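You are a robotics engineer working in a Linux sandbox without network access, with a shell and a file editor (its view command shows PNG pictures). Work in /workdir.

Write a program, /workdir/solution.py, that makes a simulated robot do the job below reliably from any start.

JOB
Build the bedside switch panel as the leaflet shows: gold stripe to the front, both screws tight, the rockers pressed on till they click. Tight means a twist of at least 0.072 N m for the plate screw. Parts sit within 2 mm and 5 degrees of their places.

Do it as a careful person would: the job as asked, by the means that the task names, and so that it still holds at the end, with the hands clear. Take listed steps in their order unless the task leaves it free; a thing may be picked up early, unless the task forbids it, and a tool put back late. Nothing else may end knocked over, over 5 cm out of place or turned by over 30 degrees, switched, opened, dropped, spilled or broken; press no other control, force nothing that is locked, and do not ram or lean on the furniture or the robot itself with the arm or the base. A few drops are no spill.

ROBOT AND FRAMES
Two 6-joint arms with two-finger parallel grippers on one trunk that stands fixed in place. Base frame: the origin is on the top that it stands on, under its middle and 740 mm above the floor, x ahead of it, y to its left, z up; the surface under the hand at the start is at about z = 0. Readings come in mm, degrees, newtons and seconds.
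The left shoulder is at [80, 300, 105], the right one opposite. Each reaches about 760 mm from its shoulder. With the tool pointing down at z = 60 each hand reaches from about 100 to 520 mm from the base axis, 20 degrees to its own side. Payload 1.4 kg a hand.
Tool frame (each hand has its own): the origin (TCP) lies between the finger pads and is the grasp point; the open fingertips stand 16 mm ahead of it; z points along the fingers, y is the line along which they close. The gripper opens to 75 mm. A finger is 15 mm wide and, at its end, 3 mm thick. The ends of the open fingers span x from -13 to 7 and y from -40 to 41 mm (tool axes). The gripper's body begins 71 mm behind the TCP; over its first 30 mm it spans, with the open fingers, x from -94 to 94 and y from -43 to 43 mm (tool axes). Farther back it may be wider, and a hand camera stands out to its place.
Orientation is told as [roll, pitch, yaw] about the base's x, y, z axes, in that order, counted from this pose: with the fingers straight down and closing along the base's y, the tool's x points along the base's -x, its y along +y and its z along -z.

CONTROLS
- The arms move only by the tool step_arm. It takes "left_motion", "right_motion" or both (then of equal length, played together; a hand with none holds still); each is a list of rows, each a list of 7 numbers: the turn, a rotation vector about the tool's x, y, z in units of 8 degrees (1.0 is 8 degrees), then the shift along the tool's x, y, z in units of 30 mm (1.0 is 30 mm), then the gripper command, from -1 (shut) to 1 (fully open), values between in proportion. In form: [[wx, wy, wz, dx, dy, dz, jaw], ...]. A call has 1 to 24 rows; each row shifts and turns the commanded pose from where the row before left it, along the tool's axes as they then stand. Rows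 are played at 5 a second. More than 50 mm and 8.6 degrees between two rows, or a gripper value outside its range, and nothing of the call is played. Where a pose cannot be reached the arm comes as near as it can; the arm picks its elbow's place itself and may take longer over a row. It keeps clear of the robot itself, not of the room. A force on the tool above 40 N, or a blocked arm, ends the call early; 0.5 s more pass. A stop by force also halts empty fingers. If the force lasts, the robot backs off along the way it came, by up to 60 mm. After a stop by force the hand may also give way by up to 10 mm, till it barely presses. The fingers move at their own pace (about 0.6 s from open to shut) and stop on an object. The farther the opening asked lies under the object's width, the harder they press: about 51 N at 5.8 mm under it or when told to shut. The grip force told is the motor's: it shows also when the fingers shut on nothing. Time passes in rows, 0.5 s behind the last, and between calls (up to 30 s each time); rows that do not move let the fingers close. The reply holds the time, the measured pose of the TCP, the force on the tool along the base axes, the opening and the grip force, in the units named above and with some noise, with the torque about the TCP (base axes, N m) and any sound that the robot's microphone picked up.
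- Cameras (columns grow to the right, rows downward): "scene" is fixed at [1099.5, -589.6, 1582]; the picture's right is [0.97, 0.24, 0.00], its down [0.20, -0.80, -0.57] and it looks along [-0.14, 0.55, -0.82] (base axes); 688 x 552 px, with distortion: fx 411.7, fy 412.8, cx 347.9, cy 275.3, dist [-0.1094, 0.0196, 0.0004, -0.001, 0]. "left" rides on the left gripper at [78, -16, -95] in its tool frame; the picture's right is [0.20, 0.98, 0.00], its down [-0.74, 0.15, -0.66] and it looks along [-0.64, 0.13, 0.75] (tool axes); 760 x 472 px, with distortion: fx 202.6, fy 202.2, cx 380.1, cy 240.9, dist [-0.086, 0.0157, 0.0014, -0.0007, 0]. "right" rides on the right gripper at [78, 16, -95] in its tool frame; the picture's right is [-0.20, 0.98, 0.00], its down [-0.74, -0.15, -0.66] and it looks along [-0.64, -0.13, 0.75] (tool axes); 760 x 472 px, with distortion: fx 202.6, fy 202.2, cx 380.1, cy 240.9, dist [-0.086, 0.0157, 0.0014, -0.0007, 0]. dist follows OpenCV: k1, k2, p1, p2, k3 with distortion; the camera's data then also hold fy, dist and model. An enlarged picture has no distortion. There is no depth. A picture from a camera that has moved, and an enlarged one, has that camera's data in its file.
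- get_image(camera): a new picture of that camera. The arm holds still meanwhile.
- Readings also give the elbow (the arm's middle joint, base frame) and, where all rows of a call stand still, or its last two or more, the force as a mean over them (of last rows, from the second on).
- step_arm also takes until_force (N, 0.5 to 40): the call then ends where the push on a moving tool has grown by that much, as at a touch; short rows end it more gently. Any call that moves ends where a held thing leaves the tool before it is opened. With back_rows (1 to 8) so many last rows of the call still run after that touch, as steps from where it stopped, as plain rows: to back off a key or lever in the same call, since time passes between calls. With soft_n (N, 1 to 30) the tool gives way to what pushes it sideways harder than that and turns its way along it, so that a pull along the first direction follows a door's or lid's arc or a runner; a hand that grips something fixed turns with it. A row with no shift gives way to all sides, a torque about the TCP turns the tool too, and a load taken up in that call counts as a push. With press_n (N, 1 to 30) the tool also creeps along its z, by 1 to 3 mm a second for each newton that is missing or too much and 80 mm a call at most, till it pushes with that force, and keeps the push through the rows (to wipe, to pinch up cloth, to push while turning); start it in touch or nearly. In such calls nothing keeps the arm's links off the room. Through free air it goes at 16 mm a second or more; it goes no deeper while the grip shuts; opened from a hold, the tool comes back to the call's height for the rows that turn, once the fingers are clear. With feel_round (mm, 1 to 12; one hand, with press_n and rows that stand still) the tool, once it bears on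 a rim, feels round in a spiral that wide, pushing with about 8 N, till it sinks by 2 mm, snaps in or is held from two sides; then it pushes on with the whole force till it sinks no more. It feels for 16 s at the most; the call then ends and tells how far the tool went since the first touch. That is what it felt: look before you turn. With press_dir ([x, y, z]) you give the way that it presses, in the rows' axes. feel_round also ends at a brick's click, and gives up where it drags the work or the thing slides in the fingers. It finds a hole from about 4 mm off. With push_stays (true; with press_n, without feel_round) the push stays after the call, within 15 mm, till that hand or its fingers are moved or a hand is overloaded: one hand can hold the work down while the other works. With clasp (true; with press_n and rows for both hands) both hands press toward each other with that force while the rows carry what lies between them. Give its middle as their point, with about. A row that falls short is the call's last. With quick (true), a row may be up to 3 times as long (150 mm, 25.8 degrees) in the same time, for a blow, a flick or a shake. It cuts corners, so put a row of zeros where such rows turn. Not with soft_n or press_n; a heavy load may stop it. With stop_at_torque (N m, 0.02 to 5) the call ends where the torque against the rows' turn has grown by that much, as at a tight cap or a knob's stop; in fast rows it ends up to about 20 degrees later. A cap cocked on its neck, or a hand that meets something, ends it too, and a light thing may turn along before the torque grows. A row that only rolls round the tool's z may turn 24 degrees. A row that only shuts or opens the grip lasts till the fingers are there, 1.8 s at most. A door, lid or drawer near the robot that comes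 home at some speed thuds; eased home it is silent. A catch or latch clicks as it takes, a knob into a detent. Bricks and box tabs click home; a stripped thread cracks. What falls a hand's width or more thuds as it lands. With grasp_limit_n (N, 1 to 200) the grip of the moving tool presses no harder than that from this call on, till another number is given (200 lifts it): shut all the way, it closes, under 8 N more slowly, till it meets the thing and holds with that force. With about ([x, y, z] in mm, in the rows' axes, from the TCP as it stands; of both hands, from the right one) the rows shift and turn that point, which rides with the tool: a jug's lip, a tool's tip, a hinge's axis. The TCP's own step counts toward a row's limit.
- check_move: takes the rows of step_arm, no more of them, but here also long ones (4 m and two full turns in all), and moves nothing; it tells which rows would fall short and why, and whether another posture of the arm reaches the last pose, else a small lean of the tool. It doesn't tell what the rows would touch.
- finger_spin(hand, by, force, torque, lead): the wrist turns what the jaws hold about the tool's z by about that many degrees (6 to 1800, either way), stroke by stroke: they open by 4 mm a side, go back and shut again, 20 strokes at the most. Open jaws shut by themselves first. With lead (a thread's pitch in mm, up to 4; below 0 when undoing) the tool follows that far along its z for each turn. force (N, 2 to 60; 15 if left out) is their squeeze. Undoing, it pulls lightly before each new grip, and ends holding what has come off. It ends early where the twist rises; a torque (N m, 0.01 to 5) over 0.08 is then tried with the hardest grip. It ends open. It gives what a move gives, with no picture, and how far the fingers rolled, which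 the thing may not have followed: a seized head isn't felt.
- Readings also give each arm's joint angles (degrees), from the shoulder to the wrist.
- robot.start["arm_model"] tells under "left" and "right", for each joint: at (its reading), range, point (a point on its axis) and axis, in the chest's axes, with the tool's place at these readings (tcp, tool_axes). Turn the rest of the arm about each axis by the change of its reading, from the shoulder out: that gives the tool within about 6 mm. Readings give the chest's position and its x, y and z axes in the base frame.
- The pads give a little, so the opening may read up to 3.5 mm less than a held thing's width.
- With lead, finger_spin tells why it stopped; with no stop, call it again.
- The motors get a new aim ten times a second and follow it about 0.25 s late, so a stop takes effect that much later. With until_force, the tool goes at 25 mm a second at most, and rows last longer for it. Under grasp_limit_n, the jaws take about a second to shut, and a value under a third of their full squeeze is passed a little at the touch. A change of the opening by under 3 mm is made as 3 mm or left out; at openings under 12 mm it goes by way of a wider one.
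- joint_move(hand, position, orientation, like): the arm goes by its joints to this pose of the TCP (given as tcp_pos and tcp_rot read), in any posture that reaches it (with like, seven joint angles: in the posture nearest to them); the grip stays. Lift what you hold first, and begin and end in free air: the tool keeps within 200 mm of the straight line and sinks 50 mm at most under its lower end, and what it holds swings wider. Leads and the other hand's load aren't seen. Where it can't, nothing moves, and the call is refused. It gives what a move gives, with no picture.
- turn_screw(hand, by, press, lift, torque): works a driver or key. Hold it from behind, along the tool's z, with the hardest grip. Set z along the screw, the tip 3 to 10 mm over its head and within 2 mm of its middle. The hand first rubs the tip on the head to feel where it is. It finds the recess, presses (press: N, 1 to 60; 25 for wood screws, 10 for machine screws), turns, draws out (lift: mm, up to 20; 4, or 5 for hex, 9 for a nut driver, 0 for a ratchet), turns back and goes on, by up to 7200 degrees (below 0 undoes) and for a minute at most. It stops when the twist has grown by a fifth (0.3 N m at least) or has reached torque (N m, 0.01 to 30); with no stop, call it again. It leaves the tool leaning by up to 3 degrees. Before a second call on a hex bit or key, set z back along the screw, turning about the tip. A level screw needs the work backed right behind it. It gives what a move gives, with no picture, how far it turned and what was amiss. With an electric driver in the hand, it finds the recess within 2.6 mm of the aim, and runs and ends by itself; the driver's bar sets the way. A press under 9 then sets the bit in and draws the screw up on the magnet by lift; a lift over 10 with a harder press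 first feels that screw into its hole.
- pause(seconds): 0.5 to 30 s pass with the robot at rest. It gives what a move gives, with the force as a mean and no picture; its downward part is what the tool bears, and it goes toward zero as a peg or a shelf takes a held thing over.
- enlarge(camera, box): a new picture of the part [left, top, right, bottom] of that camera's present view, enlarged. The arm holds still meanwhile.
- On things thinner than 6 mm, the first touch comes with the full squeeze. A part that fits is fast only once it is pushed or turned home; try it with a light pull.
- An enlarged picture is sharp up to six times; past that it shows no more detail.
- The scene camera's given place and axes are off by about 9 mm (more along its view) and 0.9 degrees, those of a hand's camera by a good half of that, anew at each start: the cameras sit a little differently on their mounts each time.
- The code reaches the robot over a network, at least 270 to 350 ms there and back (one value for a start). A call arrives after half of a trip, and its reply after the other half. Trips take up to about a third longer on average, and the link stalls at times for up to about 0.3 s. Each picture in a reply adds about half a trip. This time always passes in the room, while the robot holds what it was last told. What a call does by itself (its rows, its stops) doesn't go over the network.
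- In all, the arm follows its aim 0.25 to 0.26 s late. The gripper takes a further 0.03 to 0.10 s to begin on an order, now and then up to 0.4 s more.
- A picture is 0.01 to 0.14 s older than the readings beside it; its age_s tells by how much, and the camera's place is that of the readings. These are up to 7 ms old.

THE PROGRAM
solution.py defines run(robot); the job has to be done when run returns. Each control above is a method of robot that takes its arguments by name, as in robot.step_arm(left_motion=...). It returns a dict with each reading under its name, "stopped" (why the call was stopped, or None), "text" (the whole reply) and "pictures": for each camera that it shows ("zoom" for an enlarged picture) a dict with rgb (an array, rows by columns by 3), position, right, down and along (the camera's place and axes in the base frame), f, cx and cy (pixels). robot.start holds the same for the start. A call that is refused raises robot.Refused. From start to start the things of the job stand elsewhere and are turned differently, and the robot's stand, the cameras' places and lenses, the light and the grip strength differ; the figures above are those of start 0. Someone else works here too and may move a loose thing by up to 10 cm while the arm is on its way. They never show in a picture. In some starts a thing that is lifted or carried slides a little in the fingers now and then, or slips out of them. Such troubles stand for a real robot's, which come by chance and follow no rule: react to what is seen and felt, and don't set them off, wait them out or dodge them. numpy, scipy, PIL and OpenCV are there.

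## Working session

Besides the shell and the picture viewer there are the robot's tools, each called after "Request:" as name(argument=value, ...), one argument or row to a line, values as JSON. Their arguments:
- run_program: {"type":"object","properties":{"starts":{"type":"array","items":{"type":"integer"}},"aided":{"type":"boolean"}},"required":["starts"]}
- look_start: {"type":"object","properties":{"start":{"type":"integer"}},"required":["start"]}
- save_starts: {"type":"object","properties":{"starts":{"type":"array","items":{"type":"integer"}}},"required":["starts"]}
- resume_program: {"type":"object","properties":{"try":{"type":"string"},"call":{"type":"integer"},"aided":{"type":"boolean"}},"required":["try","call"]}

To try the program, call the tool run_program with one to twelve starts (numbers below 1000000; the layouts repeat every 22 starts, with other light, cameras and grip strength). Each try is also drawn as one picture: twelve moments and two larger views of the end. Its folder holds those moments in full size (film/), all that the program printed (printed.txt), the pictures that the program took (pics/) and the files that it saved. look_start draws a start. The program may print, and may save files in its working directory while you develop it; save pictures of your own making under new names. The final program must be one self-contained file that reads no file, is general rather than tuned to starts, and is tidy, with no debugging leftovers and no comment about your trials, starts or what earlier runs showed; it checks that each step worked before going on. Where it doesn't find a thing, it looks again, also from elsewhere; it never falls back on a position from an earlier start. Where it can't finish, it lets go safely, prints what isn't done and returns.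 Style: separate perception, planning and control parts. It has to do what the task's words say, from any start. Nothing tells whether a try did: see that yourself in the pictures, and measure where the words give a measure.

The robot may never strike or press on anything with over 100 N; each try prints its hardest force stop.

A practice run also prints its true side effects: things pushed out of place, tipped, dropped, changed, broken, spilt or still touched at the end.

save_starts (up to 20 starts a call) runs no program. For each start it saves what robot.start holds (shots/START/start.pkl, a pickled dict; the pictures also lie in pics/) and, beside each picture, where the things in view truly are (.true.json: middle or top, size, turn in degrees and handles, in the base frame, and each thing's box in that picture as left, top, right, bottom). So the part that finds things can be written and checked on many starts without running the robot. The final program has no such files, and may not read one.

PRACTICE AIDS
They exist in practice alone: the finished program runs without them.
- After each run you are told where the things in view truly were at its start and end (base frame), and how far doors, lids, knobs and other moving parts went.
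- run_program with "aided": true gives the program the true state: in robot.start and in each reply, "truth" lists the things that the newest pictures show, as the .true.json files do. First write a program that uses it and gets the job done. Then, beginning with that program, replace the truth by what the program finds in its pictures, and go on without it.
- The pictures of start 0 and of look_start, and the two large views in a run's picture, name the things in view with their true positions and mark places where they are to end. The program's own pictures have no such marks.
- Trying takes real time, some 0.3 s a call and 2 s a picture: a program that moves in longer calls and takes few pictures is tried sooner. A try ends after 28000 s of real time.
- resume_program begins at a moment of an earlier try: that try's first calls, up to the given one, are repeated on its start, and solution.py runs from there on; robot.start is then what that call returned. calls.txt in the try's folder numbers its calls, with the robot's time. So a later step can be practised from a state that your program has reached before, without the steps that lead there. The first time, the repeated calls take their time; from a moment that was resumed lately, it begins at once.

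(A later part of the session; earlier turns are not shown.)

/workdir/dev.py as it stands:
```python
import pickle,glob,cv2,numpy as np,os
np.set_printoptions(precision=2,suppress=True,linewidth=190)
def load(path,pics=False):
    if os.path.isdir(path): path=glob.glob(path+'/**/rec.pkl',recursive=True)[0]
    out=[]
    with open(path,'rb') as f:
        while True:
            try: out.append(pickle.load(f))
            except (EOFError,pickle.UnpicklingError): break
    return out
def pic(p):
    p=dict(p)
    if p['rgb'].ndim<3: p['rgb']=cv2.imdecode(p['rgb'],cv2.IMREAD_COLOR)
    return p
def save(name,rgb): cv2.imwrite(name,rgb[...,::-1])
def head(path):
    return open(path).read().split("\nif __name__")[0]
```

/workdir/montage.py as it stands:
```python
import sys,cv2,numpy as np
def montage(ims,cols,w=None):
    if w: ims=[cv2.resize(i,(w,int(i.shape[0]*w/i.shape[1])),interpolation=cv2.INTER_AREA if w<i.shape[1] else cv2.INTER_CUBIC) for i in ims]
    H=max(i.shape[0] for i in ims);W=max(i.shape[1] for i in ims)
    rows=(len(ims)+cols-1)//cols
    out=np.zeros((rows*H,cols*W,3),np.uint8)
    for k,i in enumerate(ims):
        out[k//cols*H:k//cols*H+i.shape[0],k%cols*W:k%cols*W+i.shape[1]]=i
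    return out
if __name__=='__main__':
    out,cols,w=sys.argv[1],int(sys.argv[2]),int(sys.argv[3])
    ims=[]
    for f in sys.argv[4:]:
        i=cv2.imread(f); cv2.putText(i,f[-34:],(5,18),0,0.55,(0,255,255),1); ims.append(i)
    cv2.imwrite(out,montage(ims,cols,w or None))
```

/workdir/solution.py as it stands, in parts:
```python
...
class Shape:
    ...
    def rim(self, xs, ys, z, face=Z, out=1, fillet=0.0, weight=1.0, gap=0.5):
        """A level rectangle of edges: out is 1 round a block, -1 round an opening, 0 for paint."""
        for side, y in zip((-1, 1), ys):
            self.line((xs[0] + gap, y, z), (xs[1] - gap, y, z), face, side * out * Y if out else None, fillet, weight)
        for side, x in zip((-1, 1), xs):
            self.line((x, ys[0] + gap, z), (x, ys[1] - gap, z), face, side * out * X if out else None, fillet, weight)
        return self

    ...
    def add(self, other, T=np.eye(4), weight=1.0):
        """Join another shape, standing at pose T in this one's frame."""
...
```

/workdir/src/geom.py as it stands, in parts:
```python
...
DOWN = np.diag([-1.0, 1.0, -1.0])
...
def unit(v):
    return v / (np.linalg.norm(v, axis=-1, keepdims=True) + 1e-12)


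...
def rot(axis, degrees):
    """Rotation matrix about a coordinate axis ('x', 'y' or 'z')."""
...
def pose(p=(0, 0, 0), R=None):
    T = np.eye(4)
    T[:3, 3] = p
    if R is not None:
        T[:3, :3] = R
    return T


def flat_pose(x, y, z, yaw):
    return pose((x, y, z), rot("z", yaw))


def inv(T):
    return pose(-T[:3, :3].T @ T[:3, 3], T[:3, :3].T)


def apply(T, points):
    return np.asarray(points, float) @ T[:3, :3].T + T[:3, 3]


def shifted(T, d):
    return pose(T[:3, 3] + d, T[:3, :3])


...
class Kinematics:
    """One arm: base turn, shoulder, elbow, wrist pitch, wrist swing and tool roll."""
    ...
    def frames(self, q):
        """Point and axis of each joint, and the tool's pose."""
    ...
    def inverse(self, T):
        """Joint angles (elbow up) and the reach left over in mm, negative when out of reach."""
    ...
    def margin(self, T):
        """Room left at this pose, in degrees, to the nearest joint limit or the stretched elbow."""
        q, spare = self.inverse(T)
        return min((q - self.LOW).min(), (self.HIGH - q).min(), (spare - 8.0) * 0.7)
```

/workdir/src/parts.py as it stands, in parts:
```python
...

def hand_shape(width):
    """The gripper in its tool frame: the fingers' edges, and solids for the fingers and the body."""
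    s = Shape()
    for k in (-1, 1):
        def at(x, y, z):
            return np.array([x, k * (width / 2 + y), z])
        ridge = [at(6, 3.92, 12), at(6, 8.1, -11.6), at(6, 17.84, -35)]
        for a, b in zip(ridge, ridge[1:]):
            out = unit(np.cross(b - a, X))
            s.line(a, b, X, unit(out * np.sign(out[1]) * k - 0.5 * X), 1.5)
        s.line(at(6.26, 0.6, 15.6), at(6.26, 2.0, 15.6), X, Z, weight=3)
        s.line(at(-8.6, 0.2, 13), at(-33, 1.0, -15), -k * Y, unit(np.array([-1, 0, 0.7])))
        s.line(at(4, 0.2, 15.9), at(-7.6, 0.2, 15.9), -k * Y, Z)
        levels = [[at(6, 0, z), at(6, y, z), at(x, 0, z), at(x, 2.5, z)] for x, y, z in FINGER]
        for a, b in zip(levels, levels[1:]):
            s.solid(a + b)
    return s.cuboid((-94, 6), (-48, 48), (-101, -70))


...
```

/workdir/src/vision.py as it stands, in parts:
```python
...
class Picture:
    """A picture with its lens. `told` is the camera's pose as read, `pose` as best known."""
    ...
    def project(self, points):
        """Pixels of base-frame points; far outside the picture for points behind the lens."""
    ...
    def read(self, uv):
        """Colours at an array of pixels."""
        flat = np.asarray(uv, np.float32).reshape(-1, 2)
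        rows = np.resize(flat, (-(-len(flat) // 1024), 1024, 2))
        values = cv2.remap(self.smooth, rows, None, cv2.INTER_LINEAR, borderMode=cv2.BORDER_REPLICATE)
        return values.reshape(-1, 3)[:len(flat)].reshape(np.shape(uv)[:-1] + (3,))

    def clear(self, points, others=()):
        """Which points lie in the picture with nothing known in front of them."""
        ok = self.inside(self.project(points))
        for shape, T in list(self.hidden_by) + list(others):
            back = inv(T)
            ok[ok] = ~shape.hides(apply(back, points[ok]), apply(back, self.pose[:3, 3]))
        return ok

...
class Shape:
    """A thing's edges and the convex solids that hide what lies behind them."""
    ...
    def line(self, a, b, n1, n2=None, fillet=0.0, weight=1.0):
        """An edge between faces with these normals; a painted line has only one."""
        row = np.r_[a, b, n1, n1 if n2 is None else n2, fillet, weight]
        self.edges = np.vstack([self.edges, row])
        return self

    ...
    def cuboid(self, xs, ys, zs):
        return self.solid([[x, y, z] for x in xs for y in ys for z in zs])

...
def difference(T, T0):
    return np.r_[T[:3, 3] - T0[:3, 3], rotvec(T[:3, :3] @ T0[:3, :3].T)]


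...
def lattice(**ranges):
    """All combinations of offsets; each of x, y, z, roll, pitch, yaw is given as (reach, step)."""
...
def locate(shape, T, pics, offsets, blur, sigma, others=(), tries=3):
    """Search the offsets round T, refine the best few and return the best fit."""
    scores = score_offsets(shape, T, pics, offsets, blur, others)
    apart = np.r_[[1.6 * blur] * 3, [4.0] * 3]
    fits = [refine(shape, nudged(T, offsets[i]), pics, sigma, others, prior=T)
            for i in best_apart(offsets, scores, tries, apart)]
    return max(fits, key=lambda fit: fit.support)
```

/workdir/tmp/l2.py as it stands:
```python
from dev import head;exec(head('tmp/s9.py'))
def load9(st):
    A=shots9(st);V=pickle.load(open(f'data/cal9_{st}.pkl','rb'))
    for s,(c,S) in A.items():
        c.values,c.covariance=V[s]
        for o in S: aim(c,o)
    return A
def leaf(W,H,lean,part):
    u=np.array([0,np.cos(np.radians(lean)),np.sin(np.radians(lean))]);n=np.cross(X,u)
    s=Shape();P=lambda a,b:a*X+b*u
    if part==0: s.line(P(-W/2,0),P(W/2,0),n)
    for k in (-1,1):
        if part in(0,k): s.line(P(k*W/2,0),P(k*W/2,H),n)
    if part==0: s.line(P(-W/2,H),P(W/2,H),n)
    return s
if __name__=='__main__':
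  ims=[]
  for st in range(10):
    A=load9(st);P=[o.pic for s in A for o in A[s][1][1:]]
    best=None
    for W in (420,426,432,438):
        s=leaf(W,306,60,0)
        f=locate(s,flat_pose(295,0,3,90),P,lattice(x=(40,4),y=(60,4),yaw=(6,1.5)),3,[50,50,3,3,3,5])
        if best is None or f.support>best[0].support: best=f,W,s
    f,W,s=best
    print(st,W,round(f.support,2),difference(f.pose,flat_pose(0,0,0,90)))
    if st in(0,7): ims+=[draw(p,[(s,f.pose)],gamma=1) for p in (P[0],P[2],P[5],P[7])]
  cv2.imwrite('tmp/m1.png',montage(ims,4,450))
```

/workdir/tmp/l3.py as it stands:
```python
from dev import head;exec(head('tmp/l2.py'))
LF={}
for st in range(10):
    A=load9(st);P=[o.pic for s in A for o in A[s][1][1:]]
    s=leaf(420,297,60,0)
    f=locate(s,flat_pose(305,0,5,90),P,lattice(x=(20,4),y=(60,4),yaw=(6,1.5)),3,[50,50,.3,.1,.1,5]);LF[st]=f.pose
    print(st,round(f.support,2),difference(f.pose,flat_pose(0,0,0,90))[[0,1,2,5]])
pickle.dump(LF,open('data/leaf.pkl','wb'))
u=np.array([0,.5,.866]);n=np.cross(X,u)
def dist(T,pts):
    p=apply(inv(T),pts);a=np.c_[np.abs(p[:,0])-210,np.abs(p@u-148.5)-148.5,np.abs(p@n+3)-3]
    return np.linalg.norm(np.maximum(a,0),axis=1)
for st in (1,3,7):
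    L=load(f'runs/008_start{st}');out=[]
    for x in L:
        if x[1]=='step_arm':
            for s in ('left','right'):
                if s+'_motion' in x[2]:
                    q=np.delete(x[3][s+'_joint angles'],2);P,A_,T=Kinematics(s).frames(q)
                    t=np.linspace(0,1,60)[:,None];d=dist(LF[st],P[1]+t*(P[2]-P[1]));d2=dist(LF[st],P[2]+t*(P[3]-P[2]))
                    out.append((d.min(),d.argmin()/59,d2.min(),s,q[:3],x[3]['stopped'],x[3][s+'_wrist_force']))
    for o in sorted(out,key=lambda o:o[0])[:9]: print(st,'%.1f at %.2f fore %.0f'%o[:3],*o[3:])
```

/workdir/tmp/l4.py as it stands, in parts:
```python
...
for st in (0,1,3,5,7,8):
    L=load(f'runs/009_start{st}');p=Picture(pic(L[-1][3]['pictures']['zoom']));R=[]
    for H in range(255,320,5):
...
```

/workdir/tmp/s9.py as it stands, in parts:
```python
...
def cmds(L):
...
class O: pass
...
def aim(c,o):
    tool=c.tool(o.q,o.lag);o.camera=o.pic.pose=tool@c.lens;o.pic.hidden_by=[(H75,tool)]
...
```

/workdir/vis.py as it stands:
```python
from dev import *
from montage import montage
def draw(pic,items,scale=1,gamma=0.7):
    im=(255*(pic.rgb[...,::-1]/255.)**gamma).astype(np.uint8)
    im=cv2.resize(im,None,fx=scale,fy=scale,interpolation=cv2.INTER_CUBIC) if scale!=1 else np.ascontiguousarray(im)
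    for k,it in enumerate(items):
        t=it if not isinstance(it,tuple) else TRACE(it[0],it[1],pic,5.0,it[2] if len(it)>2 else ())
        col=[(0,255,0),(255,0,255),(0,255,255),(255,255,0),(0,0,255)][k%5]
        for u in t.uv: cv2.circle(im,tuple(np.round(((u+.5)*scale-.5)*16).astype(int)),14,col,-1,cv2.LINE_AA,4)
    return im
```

View /workdir/tmp/m1.png

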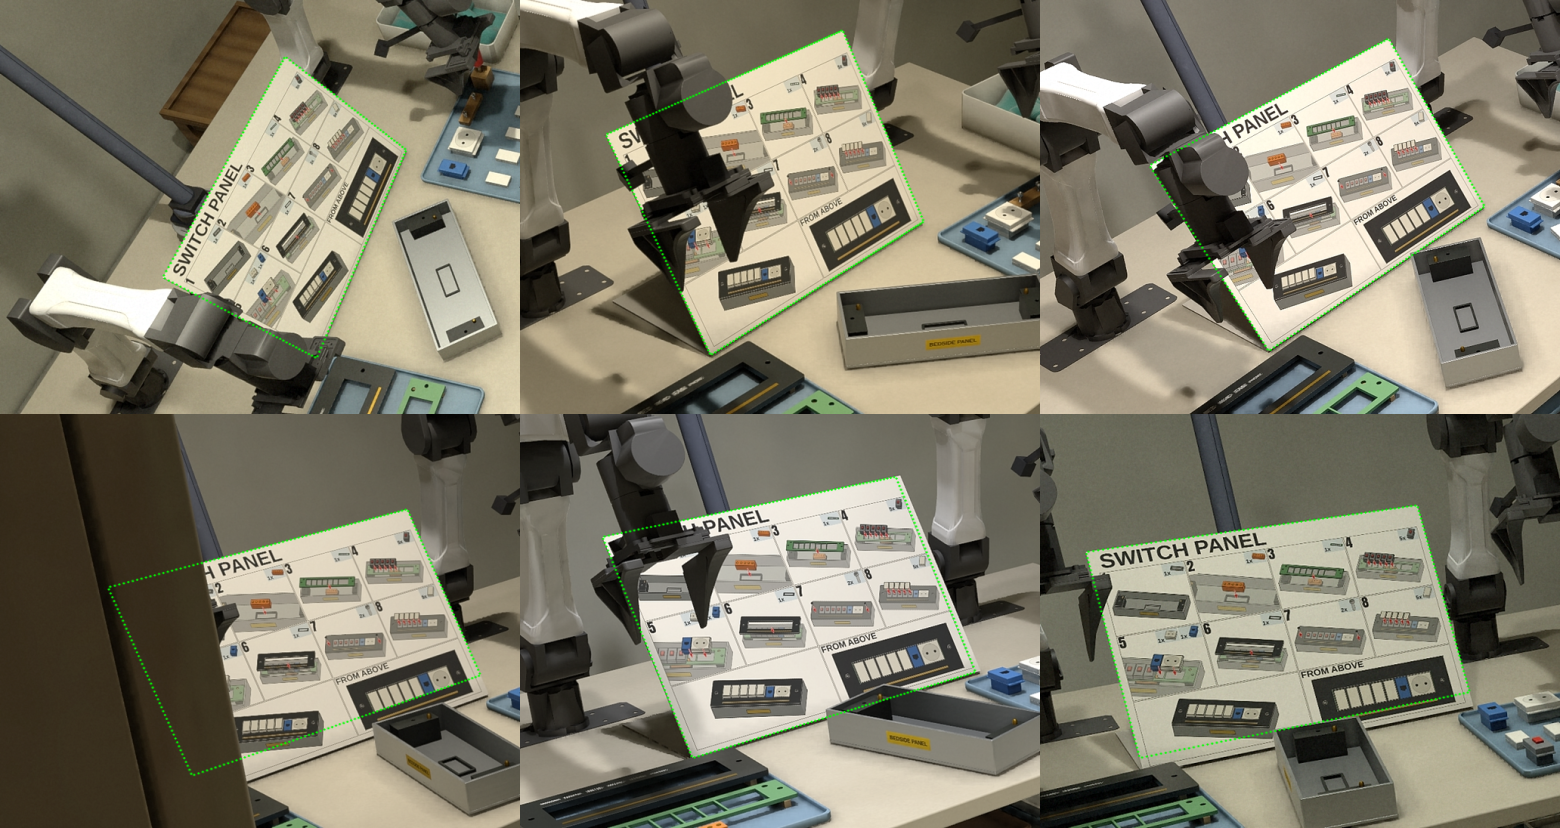

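```bash
cd /workdir && ls runs/008_start7 runs/008_start7/film; cat runs/008_start7/printed.txt | tail -5; ./py - <<'E'
from dev import *
from montage import montage
import glob
ims=[]
for st in (7,3):
    F=sorted(glob.glob(f'runs/008_start{st}/film/*'))
    print(cv2.imread(F[0]).shape)
    ims+=[cv2.imread(F[i]) for i in (0,3,5,8,11)]
cv2.imwrite('tmp/m1.png',montage(ims,5,380))
E
```

```text
runs/008_start7:
calls.txt
film
film.png
pics
printed.txt
rec.pkl
solution.py

runs/008_start7/film:
00_0s.png
01_19s.png
02_35s.png
03_47s.png
04_65s.png
05_81s.png
06_99s.png
07_124s.png
08_148s.png
09_165s.png
10_196s.png
11_224s.png
stopped stopped in row 9 (right hand): the arm was blocked (upper arm on something outside); the commanded pose is now the measured one
stopped stopped in row 5 (left hand): the arm was blocked (upper arm on something outside); the commanded pose is now the measured one
(400, 640, 3)
(400, 640, 3)
```

View /workdir/tmp/m1.png

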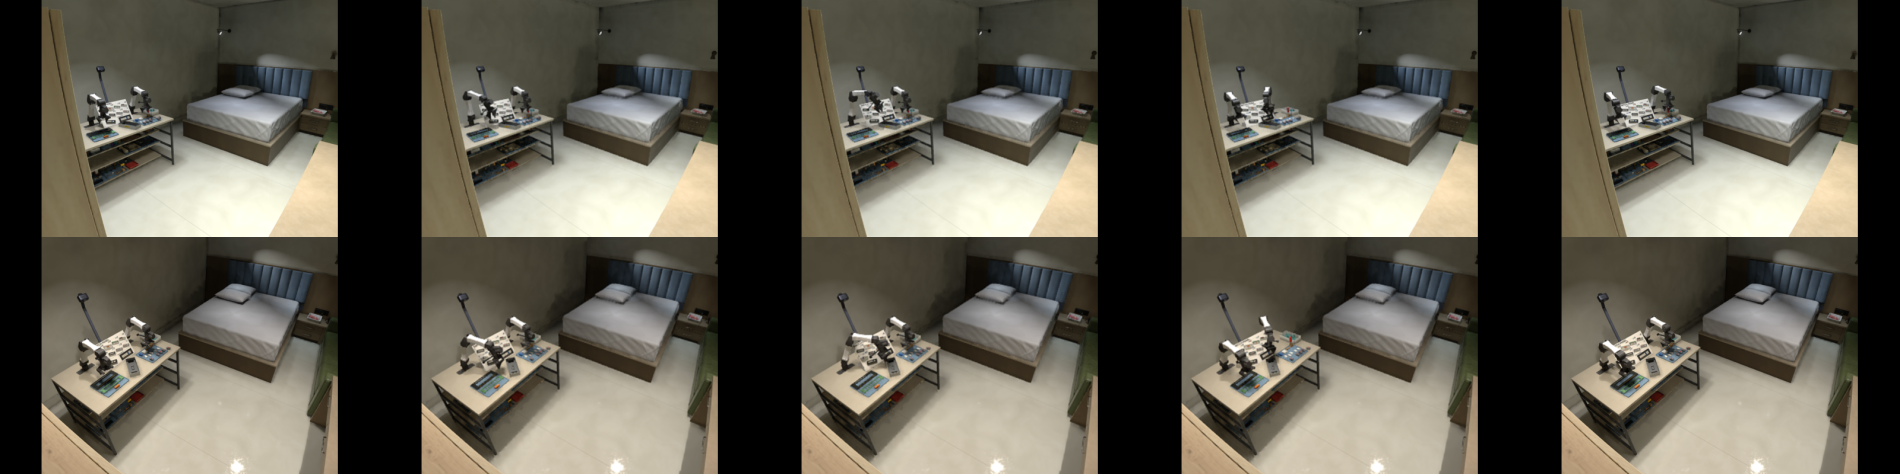

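```bash
cd /workdir && cat > tmp/l5.py <<'E'
from dev import head;exec(head('tmp/l2.py'))
LF=pickle.load(open('data/leaf.pkl','rb'));ims=[]
u=np.array([0,.5,.866]);n=np.cross(X,u)
def dist(T,pts):
    p=apply(inv(T),pts);a=np.c_[np.abs(p[:,0])-210,np.abs(p@u-148.5)-148.5,np.abs(p@n+3)-3]
    return np.linalg.norm(np.maximum(a,0),axis=1)
s=leaf(420,297,60,0)
for st in (7,):
    A=load9(st);L=load(f'runs/008_start{st}');C=cmds(L)
    for i,x in enumerate(L):
        if x[1]=='get_image' and x[2]['camera']!='scene':
            side=x[2]['camera'];c=A[side][0];k=c.kinematics
            o=O();o.pic=Picture(pic(x[3]['pictures'][side]));o.q=k.inverse(o.pic.told@inv(c.mount))[0];o.lag=np.zeros(6);aim(c,o)
            P,_,_=k.frames(o.q);t=np.linspace(0,1,60)[:,None];d=dist(LF[st],P[1]+t*(P[2]-P[1])).min()
            f=locate(s,LF[st],[o.pic],lattice(x=(40,4),y=(60,4),yaw=(12,2)),3,[50,50,.3,.1,.1,5])
            if f.amount>40 and (f.support>.4 or d<20): print(x[0],side,o.q[:3],round(d),round(f.support,2),round(f.amount),difference(f.pose,LF[st])[[0,1,5]])
            if f.amount>60 and f.support>.4: ims.append(draw(o.pic,[(s,LF[st])]))
cv2.imwrite('tmp/m1.png',montage(ims[::max(1,len(ims)//8)][:8],4,420))
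E
./py tmp/l5.py
```

```text
25 right [ 29.19   2.01 100.63] 81 0.51 59 [ 4.94 75.04 -2.37]
29 right [27.01 17.53 88.56] 36 0.55 70 [-0.08 48.22 -3.02]
33 right [32.55  5.34 98.95] 72 0.61 51 [ 1.17 70.16 -3.35]
37 right [10.97 28.37 59.61] 26 0.58 60 [ 8.05 20.94 -4.02]
41 right [ 22.75  -2.34 107.42] 93 0.4 72 [ 3.09 26.09 -1.92]
45 right [ 22.84   2.2  107.2 ] 80 0.49 56 [ 3.32  7.89 -1.13]
49 right [ 35.07   3.62 100.43] 77 0.62 64 [ 2.83 48.88 -1.88]
53 right [32.03 27.   59.88] 11 0.56 51 [ 5.12 39.36 -2.94]
57 right [34.48 30.38 51.2 ] 4 0.56 52 [ 5.61 49.71 -2.46]
61 right [14.29 20.07 78.18] 33 0.56 63 [ 9.71 26.54 -4.36]
73 right [25.25 17.6  68.56] 36 0.5 58 [-0.05 43.02 -3.46]
81 right [30.05 30.35 55.64] 0 0.44 45 [4.15 9.88 1.67]
85 right [36.05 18.85 60.56] 36 0.57 46 [ 3.67 50.48 -3.84]
89 right [20.51  6.68 94.96] 68 0.67 62 [10.44 49.84 -4.37]
113 left [17.67 32.16 63.37] 102 0.76 46 [-3.43 16.09 -3.57]
117 left [27.79 29.67 63.51] 84 0.8 48 [ 1.61 37.51 -1.76]
125 left [36.78 13.51 77.  ] 104 0.56 58 [-7.08 30.44 -0.82]
129 left [42.61 25.06 66.02] 68 0.71 60 [ 5.5  36.18 -1.64]
133 left [37.07 23.75 74.61] 79 0.68 44 [-2.36 17.26 -1.43]
137 left [16.07 13.21 78.79] 121 0.76 53 [ 5.81 35.75 -1.46]
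145 left [ 2.83 20.44 83.72] 131 0.78 54 [ 4.85 22.66 -1.88]
149 left [ 3.32 20.85 78.27] 130 0.75 46 [ 0.43 11.57 -1.59]
153 left [32.11 10.74 78.07] 113 0.68 64 [ 2.99 32.85 -1.99]
165 left [-0.58 23.38 66.59] 136 0.74 57 [ 4.79 23.96 -1.74]
173 left [25.32 11.81 77.58] 116 0.48 52 [ -5.19 -27.01  -4.02]
177 left [  6.47  -4.24 113.5 ] 150 0.77 71 [ 6.41 34.71 -1.52]
189 left [35.61 25.51 70.77] 77 0.81 58 [ 3.48 34.05 -2.05]
193 left [26.12 17.09 71.62] 105 0.69 69 [ 4.15 31.89 -1.75]
197 left [22.57  5.52 94.45] 129 0.56 81 [-3.78 10.41 -1.53]
```

```bash
cd /workdir && cat > tmp/l6.py <<'E'
from dev import head;exec(head('tmp/l2.py'))
LF=pickle.load(open('data/leaf.pkl','rb'))
st=3
L=load(f'runs/009_start{st}');p=Picture(pic(L[-1][3]['pictures']['zoom']))
s=leaf(420,297,60,0)
f=locate(s,LF[st],[p],lattice(x=(60,3),y=(60,3),z=(0,1)),3,[50,50,30,3,3,3])
u=np.array([0,.5,.866])
a,b=np.meshgrid(np.arange(-220,220,.4),np.arange(307,-10,-.4))
im=p.read(p.project(apply(f.pose,a[...,None]*X+b[...,None]*u))).astype(np.uint8)[...,::-1].copy()
for v in range(-200,201,20): cv2.putText(im,str(v),(int((v+220)/.4)-10,12),0,.35,(0,0,255),1);cv2.line(im,(int((v+220)/.4),14),(int((v+220)/.4),24),(0,0,255))
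for v in range(0,300,20): cv2.putText(im,str(v),(0,int((307-v)/.4)),0,.35,(0,0,255),1);cv2.line(im,(14,int((307-v)/.4)),(26,int((307-v)/.4)),(0,0,255))
cv2.imwrite('tmp/m1.png',im)
E
./py tmp/l6.py
```

```text
(no output)
```

View /workdir/tmp/m1.png

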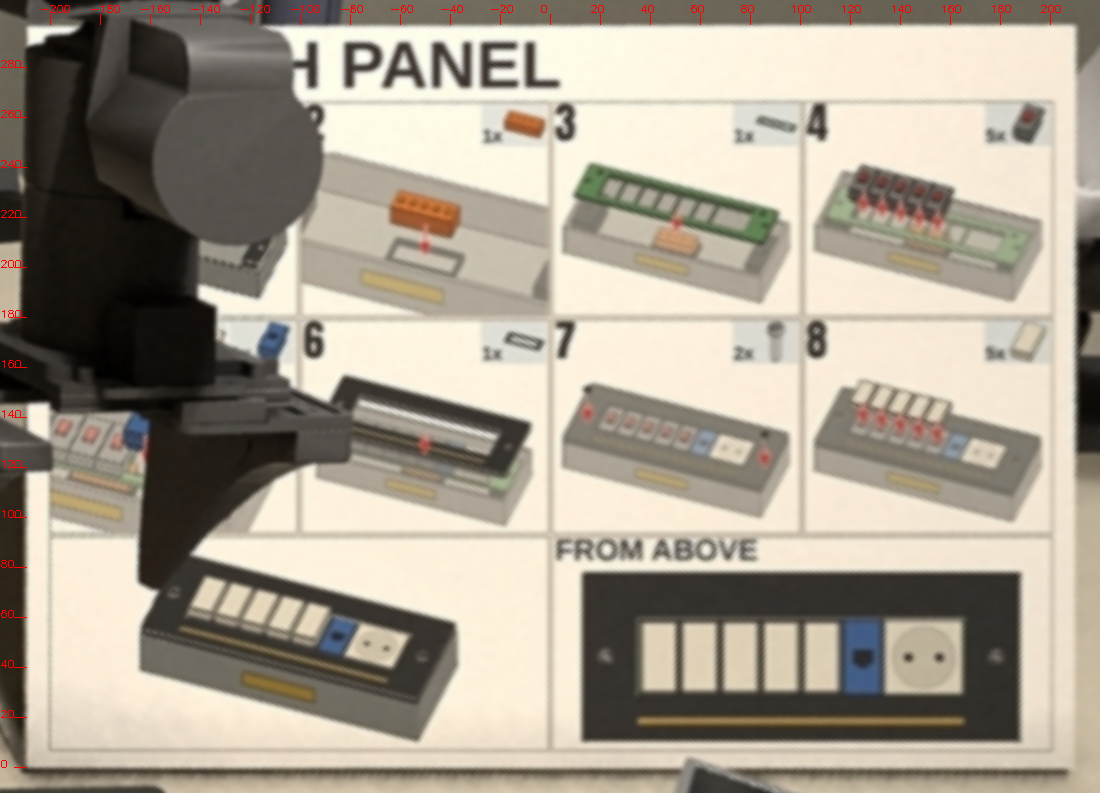

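```bash
cd /workdir && ./py - <<'E'
s=open('src/parts.py').read()
s=s.replace('''def hand_shape(''','''def leaflet_shape():
    """The leaning leaflet with its two dark drawings; the origin lies under the middle of its lower edge."""
    board = Shape().rim((-210, 210), (0, 297), 0, out=0).cuboid((-210, 210), (0, 297), (-6, 0))
    board.rim((12.8, 188.4), (10.6, 78.2), 0, out=0, weight=2).rim((36, 165.6), (29.8, 59), 0, out=0, weight=2)
    drawing = [(-164, 39.4), (-52.8, 10.6), (-36.8, 41), (-37.2, 58.2), (-146.8, 85.8), (-163.2, 56.6)]
    for a, b in zip(drawing, drawing[1:] + drawing[:1]):
        board.line((*a, 0), (*b, 0), Z, weight=2)
    return Shape().add(board, pose((0, 0, 5.5), rot("x", 60)))


def hand_shape(''')
open('src/parts.py','w').write(s)
s=open('tmp/l3.py').read()
s=s.replace("s=leaf(420,297,60,0)","s=leaflet_shape()").replace("flat_pose(305,0,5,90)","flat_pose(305,0,0,90)").replace("p=apply(inv(T),pts);","p=apply(inv(T),pts)-(0,0,5.5);").replace("[:9]","[:6]")
open('tmp/l3.py','w').write(s)
E
./py tmp/l3.py
```

```text
0 0.72 [298.63  24.05   0.95   3.44]
1 0.74 [309.5  -12.32   1.28   3.09]
2 0.66 [299.79  13.43  -0.1   -2.92]
3 0.78 [305.39  -1.43   1.45   0.09]
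4 0.65 [298.13  17.02  -0.03  -1.33]
5 0.66 [307.07  -5.06   0.4   -0.49]
6 0.68 [302.81  -5.78   0.57   1.52]
7 0.6 [305.31 -33.41   0.68   0.42]
8 0.77 [306.67   1.15   0.87  -0.1 ]
9 0.72 [303.06 -14.12   1.56  -1.77]
1 14.3 at 0.73 fore 66 right [38.  31.6 59.5] None [-2.6, -3.4, -2.1]
1 19.0 at 0.75 fore 71 right [25.1 32.2 46.7] stopped in row 7 (right hand): the arm was blocked (upper arm on something outside); the commanded pose is now the measured one [-0.3, -0.4, 2.6]
1 19.5 at 0.73 fore 70 right [37.7 29.7 58.2] None [-4.9, -5.4, -2.6]
1 31.4 at 0.71 fore 78 right [28.2 25.8 59.7] None [-3.9, -1.9, -3.0]
1 34.0 at 0.71 fore 79 right [21.2 27.7 69.7] None [4.6, 2.5, 1.8]
1 36.7 at 0.71 fore 82 right [32.7 23.7 75.4] None [-2.6, -3.2, -2.1]
3 9.1 at 0.69 fore 74 right [35.  41.8 51. ] stopped in row 7 (right hand): the arm was blocked; the commanded pose is now the measured one [3.5, 2.5, 1.2]
3 12.3 at 0.71 fore 70 left [37.1 36.3 46.3] None [-5.7, 3.4, -2.9]
3 18.3 at 0.71 fore 72 right [33.9 35.1 62.1] None [-3.6, -3.2, -1.4]
3 25.8 at 0.68 fore 81 right [28.6 39.6 43.3] None [0.4, -0.8, 0.1]
3 29.2 at 0.71 fore 78 left [37.3 27.5 67.3] None [-4.3, 5.1, -2.4]
3 29.5 at 0.71 fore 78 right [39.5 26.1 76.7] None [2.7, 1.8, -0.2]
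7 0.0 at 0.68 fore 78 right [30.  30.2 56. ] None [-3.5, -2.3, -3.4]
7 2.3 at 0.68 fore 75 right [34.6 30.5 51.4] stopped in row 9 (right hand): the arm was blocked (upper arm on something outside); the commanded pose is now the measured one [-1.8, -1.8, -0.5]
7 8.8 at 0.68 fore 80 right [32.1 27.  59.8] None [-3.3, -1.2, -2.3]
7 16.9 at 0.68 fore 78 right [40.1 26.8 67.3] None [-4.6, -5.3, -3.0]
7 26.2 at 0.66 fore 87 right [23.8 22.1 57.3] None [-3.3, -2.3, -3.2]
7 27.4 at 0.68 fore 87 right [16.7 25.8 67.8] None [-4.5, -1.5, -2.2]
```

```bash
cd /workdir && sed -i 's/^s=leaf(420,297,60,0)/s=leaflet_shape()/; s/p=apply(inv(T),pts);/p=apply(inv(T),pts)-(0,0,5.5);/; s/for st in (7,):/for st in (1,3,7):/; s/if f.amount>40 and (f.support>.4 or d<20): print(x\[0\],side,o.q\[:3\],round(d),round(f.support,2),round(f.amount),difference(f.pose,LF\[st\])\[\[0,1,5\]\])/ok=f.amount>70 and f.support>.55;dv=difference(f.pose,LF[st])[[0,1,5]]\n            if (ok and np.abs(dv-last).max()>4) or d<33: print(st,x[0],side,o.q[:3],round(d),(round(dist(f.pose,P[1]+t*(P[2]-P[1])).min()),dv) if ok else None)\n            if ok: last=dv/; s/    A=load9(st);L=/    last=np.full(3,99);A=load9(st);L=/; /ims/d' tmp/l5.py && sed -i "2i LF=pickle.load(open('data/leaf.pkl','rb'))" tmp/l5.py && ./py tmp/l5.py
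```

```text
1 23 right [18.67 23.36 71.62] 47 (47, array([ 0.67,  0.31, -0.03]))
1 31 right [37.73 29.67 58.46] 20 (22, array([0.78, 8.1 , 0.12]))
1 39 right [24.94 32.04 46.99] 20 None
1 51 right [29.25  7.36 79.34] 88 (101, array([0.08, 9.78, 4.23]))
1 60 right [13.9  39.28 44.6 ] 39 (43, array([ 4.45, 15.41,  3.75]))
1 80 right [28.26 25.85 59.69] 31 None
1 100 right [38.   31.58 59.52] 14 None
1 128 left [19.19 20.63 81.38] 84 (79, array([ 3.51, 15.62,  3.8 ]))
1 148 left [34.71 12.23 93.47] 88 (80, array([ 3.03, 16.69,  4.13]))
3 13 right [33.95 35.05 61.97] 18 (30, array([-6.04,  7.25, -1.2 ]))
3 33 right [11.24 24.11 69.59] 71 (78, array([-4.19,  3.58, -1.5 ]))
3 53 right [25.94 34.41 59.09] 36 (52, array([-6.51, 10.32, -1.64]))
3 57 right [10.91 46.12 44.03] 64 (70, array([-3.08,  3.12, -1.41]))
3 73 right [39.45 26.05 76.7 ] 30 (37, array([-8.96,  6.84, -2.  ]))
3 81 right [28.62 39.53 43.39] 26 (45, array([-8.69, 10.51, -2.25]))
3 85 right [15.4  18.07 91.15] 73 (80, array([-7.54,  4.35, -2.21]))
3 89 right [34.99 41.78 50.91] 9 (33, array([-7.6 , 13.8 , -2.82]))
3 121 left [26.41 19.53 83.25] 60 (55, array([-4.98,  0.6 , -4.44]))
3 130 left [23.   27.85 67.43] 49 (49, array([ 4.48, -9.34, -4.6 ]))
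3 134 left [30.95 26.33 71.23] 40 (54, array([ -2.64, -20.96,  -2.6 ]))
3 138 left [29.53  1.12 97.94] 107 (120, array([ -0.01, -16.43,  -2.5 ]))
3 162 left [35.6  26.9  60.37] 33 (44, array([-13.47, -15.28,  -0.61]))
3 174 left [37.44 27.27 67.74] 30 (45, array([-16.56, -17.59,   0.07]))
3 178 left [37.16 36.13 46.65] 12 None
7 13 right [ 6.25 33.94 61.07] 43 (48, array([-1.32,  1.17, -1.4 ]))
7 17 right [40.13 26.83 67.24] 17 (30, array([ 2.42, 33.88, -1.55]))
7 53 right [32.03 27.   59.88] 9 (39, array([ 3.91, 33.56, -2.1 ]))
7 57 right [34.48 30.38 51.2 ] 2 (36, array([ 5.56, 43.31, -1.48]))
7 61 right [14.29 20.07 78.18] 40 (80, array([ 5.68, 37.8 , -2.23]))
7 65 right [22.56 18.81 79.79] 36 (61, array([ 4.1 , 26.76, -1.59]))
7 73 right [25.25 17.6  68.56] 38 (74, array([ 4.05, 40.58, -1.92]))
7 81 right [30.05 30.35 55.64] 0 (44, array([ 4.18, 40.88, -2.02]))
7 93 right [23.91 22.14 57.32] 26 (67, array([ 3.43, 40.86, -1.83]))
7 117 left [27.79 29.67 63.51] 72 (39, array([-3.55, 35.95,  0.68]))
7 129 left [42.61 25.06 66.02] 61 (33, array([-0.4 , 33.38,  0.84]))
```

```bash
cd /workdir
cat > src/plan.py <<'E'


# ======================================================================================
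# Planning: clearance, grasps and paths
# ======================================================================================


class Obstacles:
    """Blocks that the arm keeps clear of, and the table."""

    def __init__(self):
        self.backs, self.halves = np.zeros((0, 4, 4)), np.zeros((0, 3))

    def add(self, T, xs, ys, zs):
        span = np.array([xs, ys, zs], float)
        self.backs = np.concatenate([self.backs, [inv(T @ pose(span.mean(1)))]])
        self.halves = np.vstack([self.halves, np.ptp(span, axis=1) / 2])
        return self

    def distance(self, points):
        gap = points[:, 2].copy()
        if len(self.halves):
            local = points @ self.backs[:, :3, :3].transpose(0, 2, 1) + self.backs[:, None, :3, 3]
            out = np.abs(local) - self.halves[:, None]
            gaps = np.sqrt((np.maximum(out, 0) ** 2).sum(2)) + np.minimum(out.max(2), 0)
            gap = np.minimum(gap, gaps.min(0))
        return gap


def spread(a, b, step):
    count = int(np.ceil(np.linalg.norm(np.subtract(b, a)) / step)) + 1
    return np.linspace(a, b, max(count, 2))


class Body:
    """An arm as a set of spheres, each with the room it should keep round it."""

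    def __init__(self, kinematics):
        self.kinematics = kinematics
        finger = []
        for (x0, y0, z0), (x1, y1, z1) in zip(FINGER, FINGER[1:]):
            for t in np.linspace(0, 1, int((z0 - z1) / 7) + 1, endpoint=False):
                x, y, z = x0 + t * (x1 - x0), y0 + t * (y1 - y0), z0 + t * (z1 - z0)
                finger += [(6, 0, z), (x, 0, z), *spread((6, y, z), (x, 3, z), 14)]
        self.finger = np.array(finger)
        rail = [(x, y, -84, 15) for x in np.linspace(-80, -8, 5) for y in np.linspace(-36, 36, 5)]
        motor = [(-44, 0, z, 36) for z in (-115, -140, -166)]
        camera = [(78, -16 * kinematics.sign, -97, 20), (50, -10 * kinematics.sign, -112, 14), (20, 0, -120, 14)]
        self.hand = np.array(rail + motor + camera, float)

    def spheres(self, q, width):
        pivots, _, tool = self.kinematics.frames(q)
        up = unit(np.cross(pivots[3] - pivots[2], np.cross(Z, pivots[3] - pivots[2])))
        links = np.vstack([np.linspace(pivots[1], pivots[2], 18), np.linspace(pivots[2] + 50 * up, pivots[3], 10),
                           np.linspace(pivots[3], pivots[4], 3)])
        fingers = np.vstack([(self.finger + (0, width / 2, 0)) * (1, k, 1) for k in (-1, 1)])
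        points = np.vstack([links, apply(tool, np.vstack([self.hand[:, :3], fingers]))])
        depth = 15.7 - fingers[:, 2]
        return points, np.r_[np.full(len(links), 40.0), self.hand[:, 3] + 4, np.minimum(0.05 * depth, 3)]

    def clearance(self, q, width, obstacles):
        points, radii = self.spheres(q, width)
        return (obstacles.distance(points) - radii).min()
E
cat > tmp/g1.py <<'E'
import sys,pickle
for f in ('geom','vision','parts','calib','plan'): exec(open(f'src/{f}.py').read())
from dev import *
LF=pickle.load(open('data/leaf.pkl','rb'))
def leafobs(T): return Obstacles().add(T@pose((0,0,5.5),rot('x',60)),(-210,210),(0,297),(-6,0))
K={s:Kinematics(s) for s in('left','right')};B={s:Body(K[s]) for s in K}
def ok(side,T,ob,w,rise=25):
    for dz in (0,rise):
        Tz=shifted(T,(0,0,dz))
        if K[side].margin(Tz)<3: return False
        if B[side].clearance(K[side].inverse(Tz)[0],w,ob)<0: return False
    return True
if __name__=='__main__':
  # least tilt (any yaw, tilt about closing axis) that reaches TCP z=70, left arm
  for st in (3,0):
    ob=leafobs(LF[st]);print('leaflet',st)
    ys=range(180,-141,-20);print('    '+''.join(f'{y:5d}' for y in ys))
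    for x in range(340,581,30):
        row=''
        for y in ys:
            r='    .'
            for t in (0,10,20,30,40,50):
                if any(ok('left',pose((x,y,70),rot('z',yaw)@rot('y',s*t)@DOWN),ob,30) for yaw in range(-180,180,15) for s in ((1,-1) if t else (1,))): r=f'{t:5d}';break
            row+=r
        print(x,row)
E
time ./py tmp/g1.py
```

```text
leaflet 3
      180  160  140  120  100   80   60   40   20    0  -20  -40  -60  -80 -100 -120 -140
340     0    0    0    0    0    0    0    0   10   10   20   30   40   40    .    .    .
370     0    0    0    0    0    0    0   10   20   30   30   40   40   50    .    .    .
400     0    0    0    0    0    0   10   20   30   40   40   40   50   50    .    .    .
430     0    0    0    0    0    0   10   20   30   40   50   50    .    .    .    .    .
460     0    0    0    0    0   10   10   20   30   40   50    .    .    .    .    .    .
490     0    0    0   10   10   10   10   20   30   40    .    .    .    .    .    .    .
520    10   10   10   20   20   20   20   20   30   40    .    .    .    .    .    .    .
550    10   10   20   30   30   40   40   40   40   40    .    .    .    .    .    .    .
580    30   30   30   30   40   40   40   50    .    .    .    .    .    .    .    .    .
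leaflet 0
      180  160  140  120  100   80   60   40   20    0  -20  -40  -60  -80 -100 -120 -140
340     0    0    0    0    0    0   10   20   30   30   40   40   50    .    .    .    .
370     0    0    0    0    0   10   20   30   30   40   40   50   50    .    .    .    .
400     0    0    0    0   10   10   20   30   40   40   50    .    .    .    .    .    .
430     0    0    0    0   10   10   20   30   50   50    .    .    .    .    .    .    .
460     0    0    0    0   10   20   20   30   40    .    .    .    .    .    .    .    .
490     0    0    0   10   10   20   30   40   50    .    .    .    .    .    .    .    .
520    10   10   10   20   20   20   30   40   50    .    .    .    .    .    .    .    .
550    10   10   20   40   40   40   40   40   50    .    .    .    .    .    .    .    .
580    30   30   30   40   40   50    .    .    .    .    .    .    .    .    .    .    .
real	0m5.816s
user	0m5.892s
sys	0m0.080s
```

```bash
cd /workdir && cat > tmp/g2.py <<'E'
from dev import head;exec(head('tmp/g1.py'))
for st,d in ((3,-45),(0,-45),(0,-90)):
    ob=leafobs(shifted(LF[st],(d,0,0)));print('leaflet',st,d)
    ys=range(140,-141,-20);print('    '+''.join(f'{y:5d}' for y in ys))
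    for x in range(340+d//30*30,461,30):
        row=''
        for y in ys:
            r='    .'
            for t in (0,10,20,30,40):
                if any(ok('left',pose((x,y,70),rot('z',yaw)@rot('y',s*t)@DOWN),ob,30) for yaw in range(-180,180,15) for s in ((1,-1) if t else (1,))): r=f'{t:5d}';break
            row+=r
        print(x,row)
E
./py tmp/g2.py; ./py - <<'E'
import json,glob
for st in list(range(10))+list(range(11,20)):
    T={}
    for c in ('scene','left','right'):
        for t in json.load(open(f'shots/{st}/pics/000_{c}.true.json'))['things']: T[t['name'],tuple(t['centre'])]=t
    if st==0: print(sorted(set(k[0] for k in T)))
    g=lambda n:[(int(t['centre'][0]),int(t['centre'][1]),int(t['yaw'])) for k,t in T.items() if k[0]==n]
    print(st,'box',g('wall box'),'cover',g('cover plate'),'term',g('terminal block'),'jack',g('telephone jack module'),'odd',[p for p in g('switch module')+g('switch rocker') if abs(p[2]-90)>3])
E
```

```text
leaflet 3 -45
      140  120  100   80   60   40   20    0  -20  -40  -60  -80 -100 -120 -140
280     0    0    0    0    0    0    0   10   20   30   40    .    .    .    .
310     0    0    0    0    0    0   10   20   30   40   40    .    .    .    .
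340     0    0    0    0    0    0   10   10   20   30    .    .    .    .    .
370     0    0    0    0    0    0   10   20   30   30    .    .    .    .    .
400     0    0    0    0    0    0   10   20   30   40    .    .    .    .    .
430     0    0    0    0    0   10   10   20   30   40    .    .    .    .    .
460     0    0    0    0   10   10   20   20   30   40    .    .    .    .    .
leaflet 0 -45
      140  120  100   80   60   40   20    0  -20  -40  -60  -80 -100 -120 -140
280     0    0    0    0    0   10   20   30   40   40    .    .    .    .    .
310     0    0    0    0    0   10   20   20   40    .    .    .    .    .    .
340     0    0    0    0   10   10   20   30   40    .    .    .    .    .    .
370     0    0    0    0   10   20   30   40    .    .    .    .    .    .    .
400     0    0    0    0   10   20   30   40    .    .    .    .    .    .    .
430     0    0    0   10   10   20   30   40    .    .    .    .    .    .    .
460     0    0    0   10   10   20   30    .    .    .    .    .    .    .    .
leaflet 0 -90
      140  120  100   80   60   40   20    0  -20  -40  -60  -80 -100 -120 -140
250     0    0    0    0    0    0    0   10   20   30   40    .    .    .    .
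280     0    0    0    0    0    0    0   10   20   40   40    .    .    .    .
310     0    0    0    0    0    0   10   20   30   40    .    .    .    .    .
340     0    0    0    0    0    0   10   10   20   30    .    .    .    .    .
370     0    0    0    0    0    0   10   10   20   30   40    .    .    .    .
400     0    0    0    0    0    0   10   20   20   30    .    .    .    .    .
430     0    0    0    0    0    0   10   20   30   40    .    .    .    .    .
460     0    0    0    0   10   10   10   20   30   40    .    .    .    .    .
['cover plate', 'grid frame', 'socket module', 'switch module', 'switch rocker', 'telephone jack module', 'terminal block', 'wall box']
0 box [(473, -3, -49)] cover [(407, -312, 91)] term [(584, -309, 91)] jack [(400, 207, 90)] odd [(478, 486, -157)]
1 box [(504, 17, 52)] cover [(403, -316, 90)] term [(580, -316, 90)] jack [(400, 207, 90)] odd [(581, 418, -30), (469, 481, -89), (471, 308, 59)]
2 box [(475, 24, 21)] cover [(400, -332, 88)] term [(577, -338, 88)] jack [(399, 208, 91)] odd []
3 box [(487, -8, 146)] cover [(392, -304, 92)] term [(569, -299, 92)] jack [(400, 207, 90)] odd [(585, 489, -64), (467, 221, 72), (473, 306, -84)]
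4 box [(520, -21, 46)] cover [(397, -327, 94)] term [(573, -316, 94)] jack [(400, 207, 90)] odd [(564, 485, -142)]
5 box [(498, 24, -7)] cover [(405, -328, 90)] term [(582, -328, 90)] jack [(400, 207, 90)] odd [(480, 484, 176), (538, 488, 52), (578, 306, -137)]
6 box [(477, -7, -161)] cover [(396, -303, 89)] term [(573, -305, 89)] jack [(400, 207, 90)] odd [(532, 478, 100)]
7 box [(500, -11, 16)] cover [(398, -347, 87)] term [(574, -358, 87)] jack [(400, 157, 90)] odd [(569, 379, 86), (539, 434, 67), (477, 316, 48)]
8 box [(498, -27, -7)] cover [(396, -307, 95)] term [(572, -292, 95)] jack [(400, 207, 90)] odd [(528, 482, -87)]
9 box [(472, 78, -168)] cover [(409, -305, 94)] term [(586, -291, 94)] jack [(400, 207, 90)] odd [(583, 269, -103), (533, 487, -66)]
11 box [(492, 5, 91)] cover [(401, -292, 87)] term [(578, -301, 87)] jack [(400, 207, 90)] odd [(469, 483, -20), (591, 482, 110)]
12 box [(511, 18, 96)] cover [(408, -286, 81)] term [(583, -313, 81)] jack [(400, 207, 90)] odd [(508, 477, 51), (604, 488, -14), (498, 363, 114)]
13 box [(478, -42, 161)] cover [(406, -302, 90)] term [(583, -301, 90)] jack [(400, 207, 90)] odd []
14 box [(475, -9, 162)] cover [(400, -313, 83)] term [(576, -333, 83)] jack [(400, 207, 90)] odd [(536, 488, 143)]
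15 box [(505, -3, 22)] cover [(404, -292, 83)] term [(580, -314, 83)] jack [(400, 207, 90)] odd [(583, 343, -115), (543, 484, -176), (609, 483, 63)]
16 box [(487, -14, 32)] cover [(401, -340, 96)] term [(577, -321, 96)] jack [(400, 207, 90)] odd [(584, 409, 169), (462, 487, 71), (494, 433, -92)]
17 box [(510, -17, 18)] cover [(409, -333, 87)] term [(586, -342, 87)] jack [(400, 157, 90)] odd []
18 box [(487, 13, 47)] cover [(399, -306, 84)] term [(576, -323, 84)] jack [(400, 207, 90)] odd [(608, 485, -72), (552, 213, -5), (555, 282, -71), (509, 489, -74), (477, 313, 73)]
19 box [(499, -36, 155)] cover [(397, -305, 92)] term [(574, -299, 92)] jack [(400, 207, 90)] odd [(554, 415, -104), (556, 490, -128), (474, 262, 35)]
```

```bash
cd /workdir
cat > tmp/o1.py <<'E'
from dev import head;exec(head('tmp/l2.py'))
def ortho(p,z,xs,ys):
    a,b=np.meshgrid(ys,xs);P=np.stack([b,a,np.full(a.shape,z)],-1)
    im=p.read(p.project(P));ok=p.clear(P.reshape(-1,3)).reshape(a.shape)
    d=np.linalg.norm(P-p.pose[:3,3],axis=-1)
    return im,ok*((p.pose[2,3]-z)/d)**12
ims=[]
xs=np.arange(680,180,-1.);ys=np.arange(620,-540,-1.)
for st in (1,7):
    A=load9(st);S=0;W=1e-12
    for s in A:
        for o in A[s][1][:3]:
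            im,w=ortho(o.pic,8,xs,ys);S=S+im*w[...,None]**2;W=W+w[...,None]**2
    im=(S/W).astype(np.uint8)[...,::-1].copy()
    for v in range(200,680,50): cv2.putText(im,str(v),(0,680-v+4),0,.35,(0,0,255),1);im[680-v,25::6]=(0,0,255)
    for v in range(-500,620,50): cv2.putText(im,str(v),(620-v-12,10),0,.35,(0,0,255),1);im[12::6,620-v]=(0,0,255)
    ims.append(im)
cv2.imwrite('tmp/m1.png',np.vstack(ims))
E
./py tmp/o1.py; ./py - <<'E'
from dev import *
seen={}
for x in load('runs/006_start1'):
    for t in x[3].get('truth',[]): seen[t['name'],tuple(t['centre'])]=t
for k,t in seen.items():
    if 'switch' not in k[0]: print({a:b for a,b in t.items() if a!='box'})
E
```

```text
{'name': 'wall box', 'centre': [504.0, 17.0, 24.0], 'size': [269.0, 105.0, 47.0], 'yaw': 52.0, 'tilt': 0, 'foot_top_z': [0.0, 47.0]}
{'name': 'grid frame', 'centre': [515.0, -316.0, 17.0], 'size': [256.0, 60.0, 5.0], 'yaw': 90.0, 'tilt': 0, 'foot_top_z': [14.0, 19.0]}
{'name': 'cover plate', 'centre': [403.0, -316.0, 18.0], 'size': [269.0, 105.0, 8.0], 'yaw': 90.0, 'tilt': 0, 'foot_top_z': [14.0, 22.0]}
{'name': 'terminal block', 'centre': [580.0, -316.0, 14.0], 'size': [52.0, 20.0, 20.0], 'yaw': 90.0, 'tilt': 0, 'foot_top_z': [4.0, 24.0]}
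{'name': 'telephone jack module', 'centre': [400.0, 207.0, 17.0], 'size': [24.0, 56.0, 26.0], 'yaw': 90.0, 'tilt': 0, 'foot_top_z': [4.0, 31.0]}
{'name': 'socket module', 'centre': [400.0, 270.0, 17.0], 'size': [49.0, 56.0, 26.0], 'yaw': 90.0, 'tilt': 0, 'foot_top_z': [4.0, 31.0]}
```

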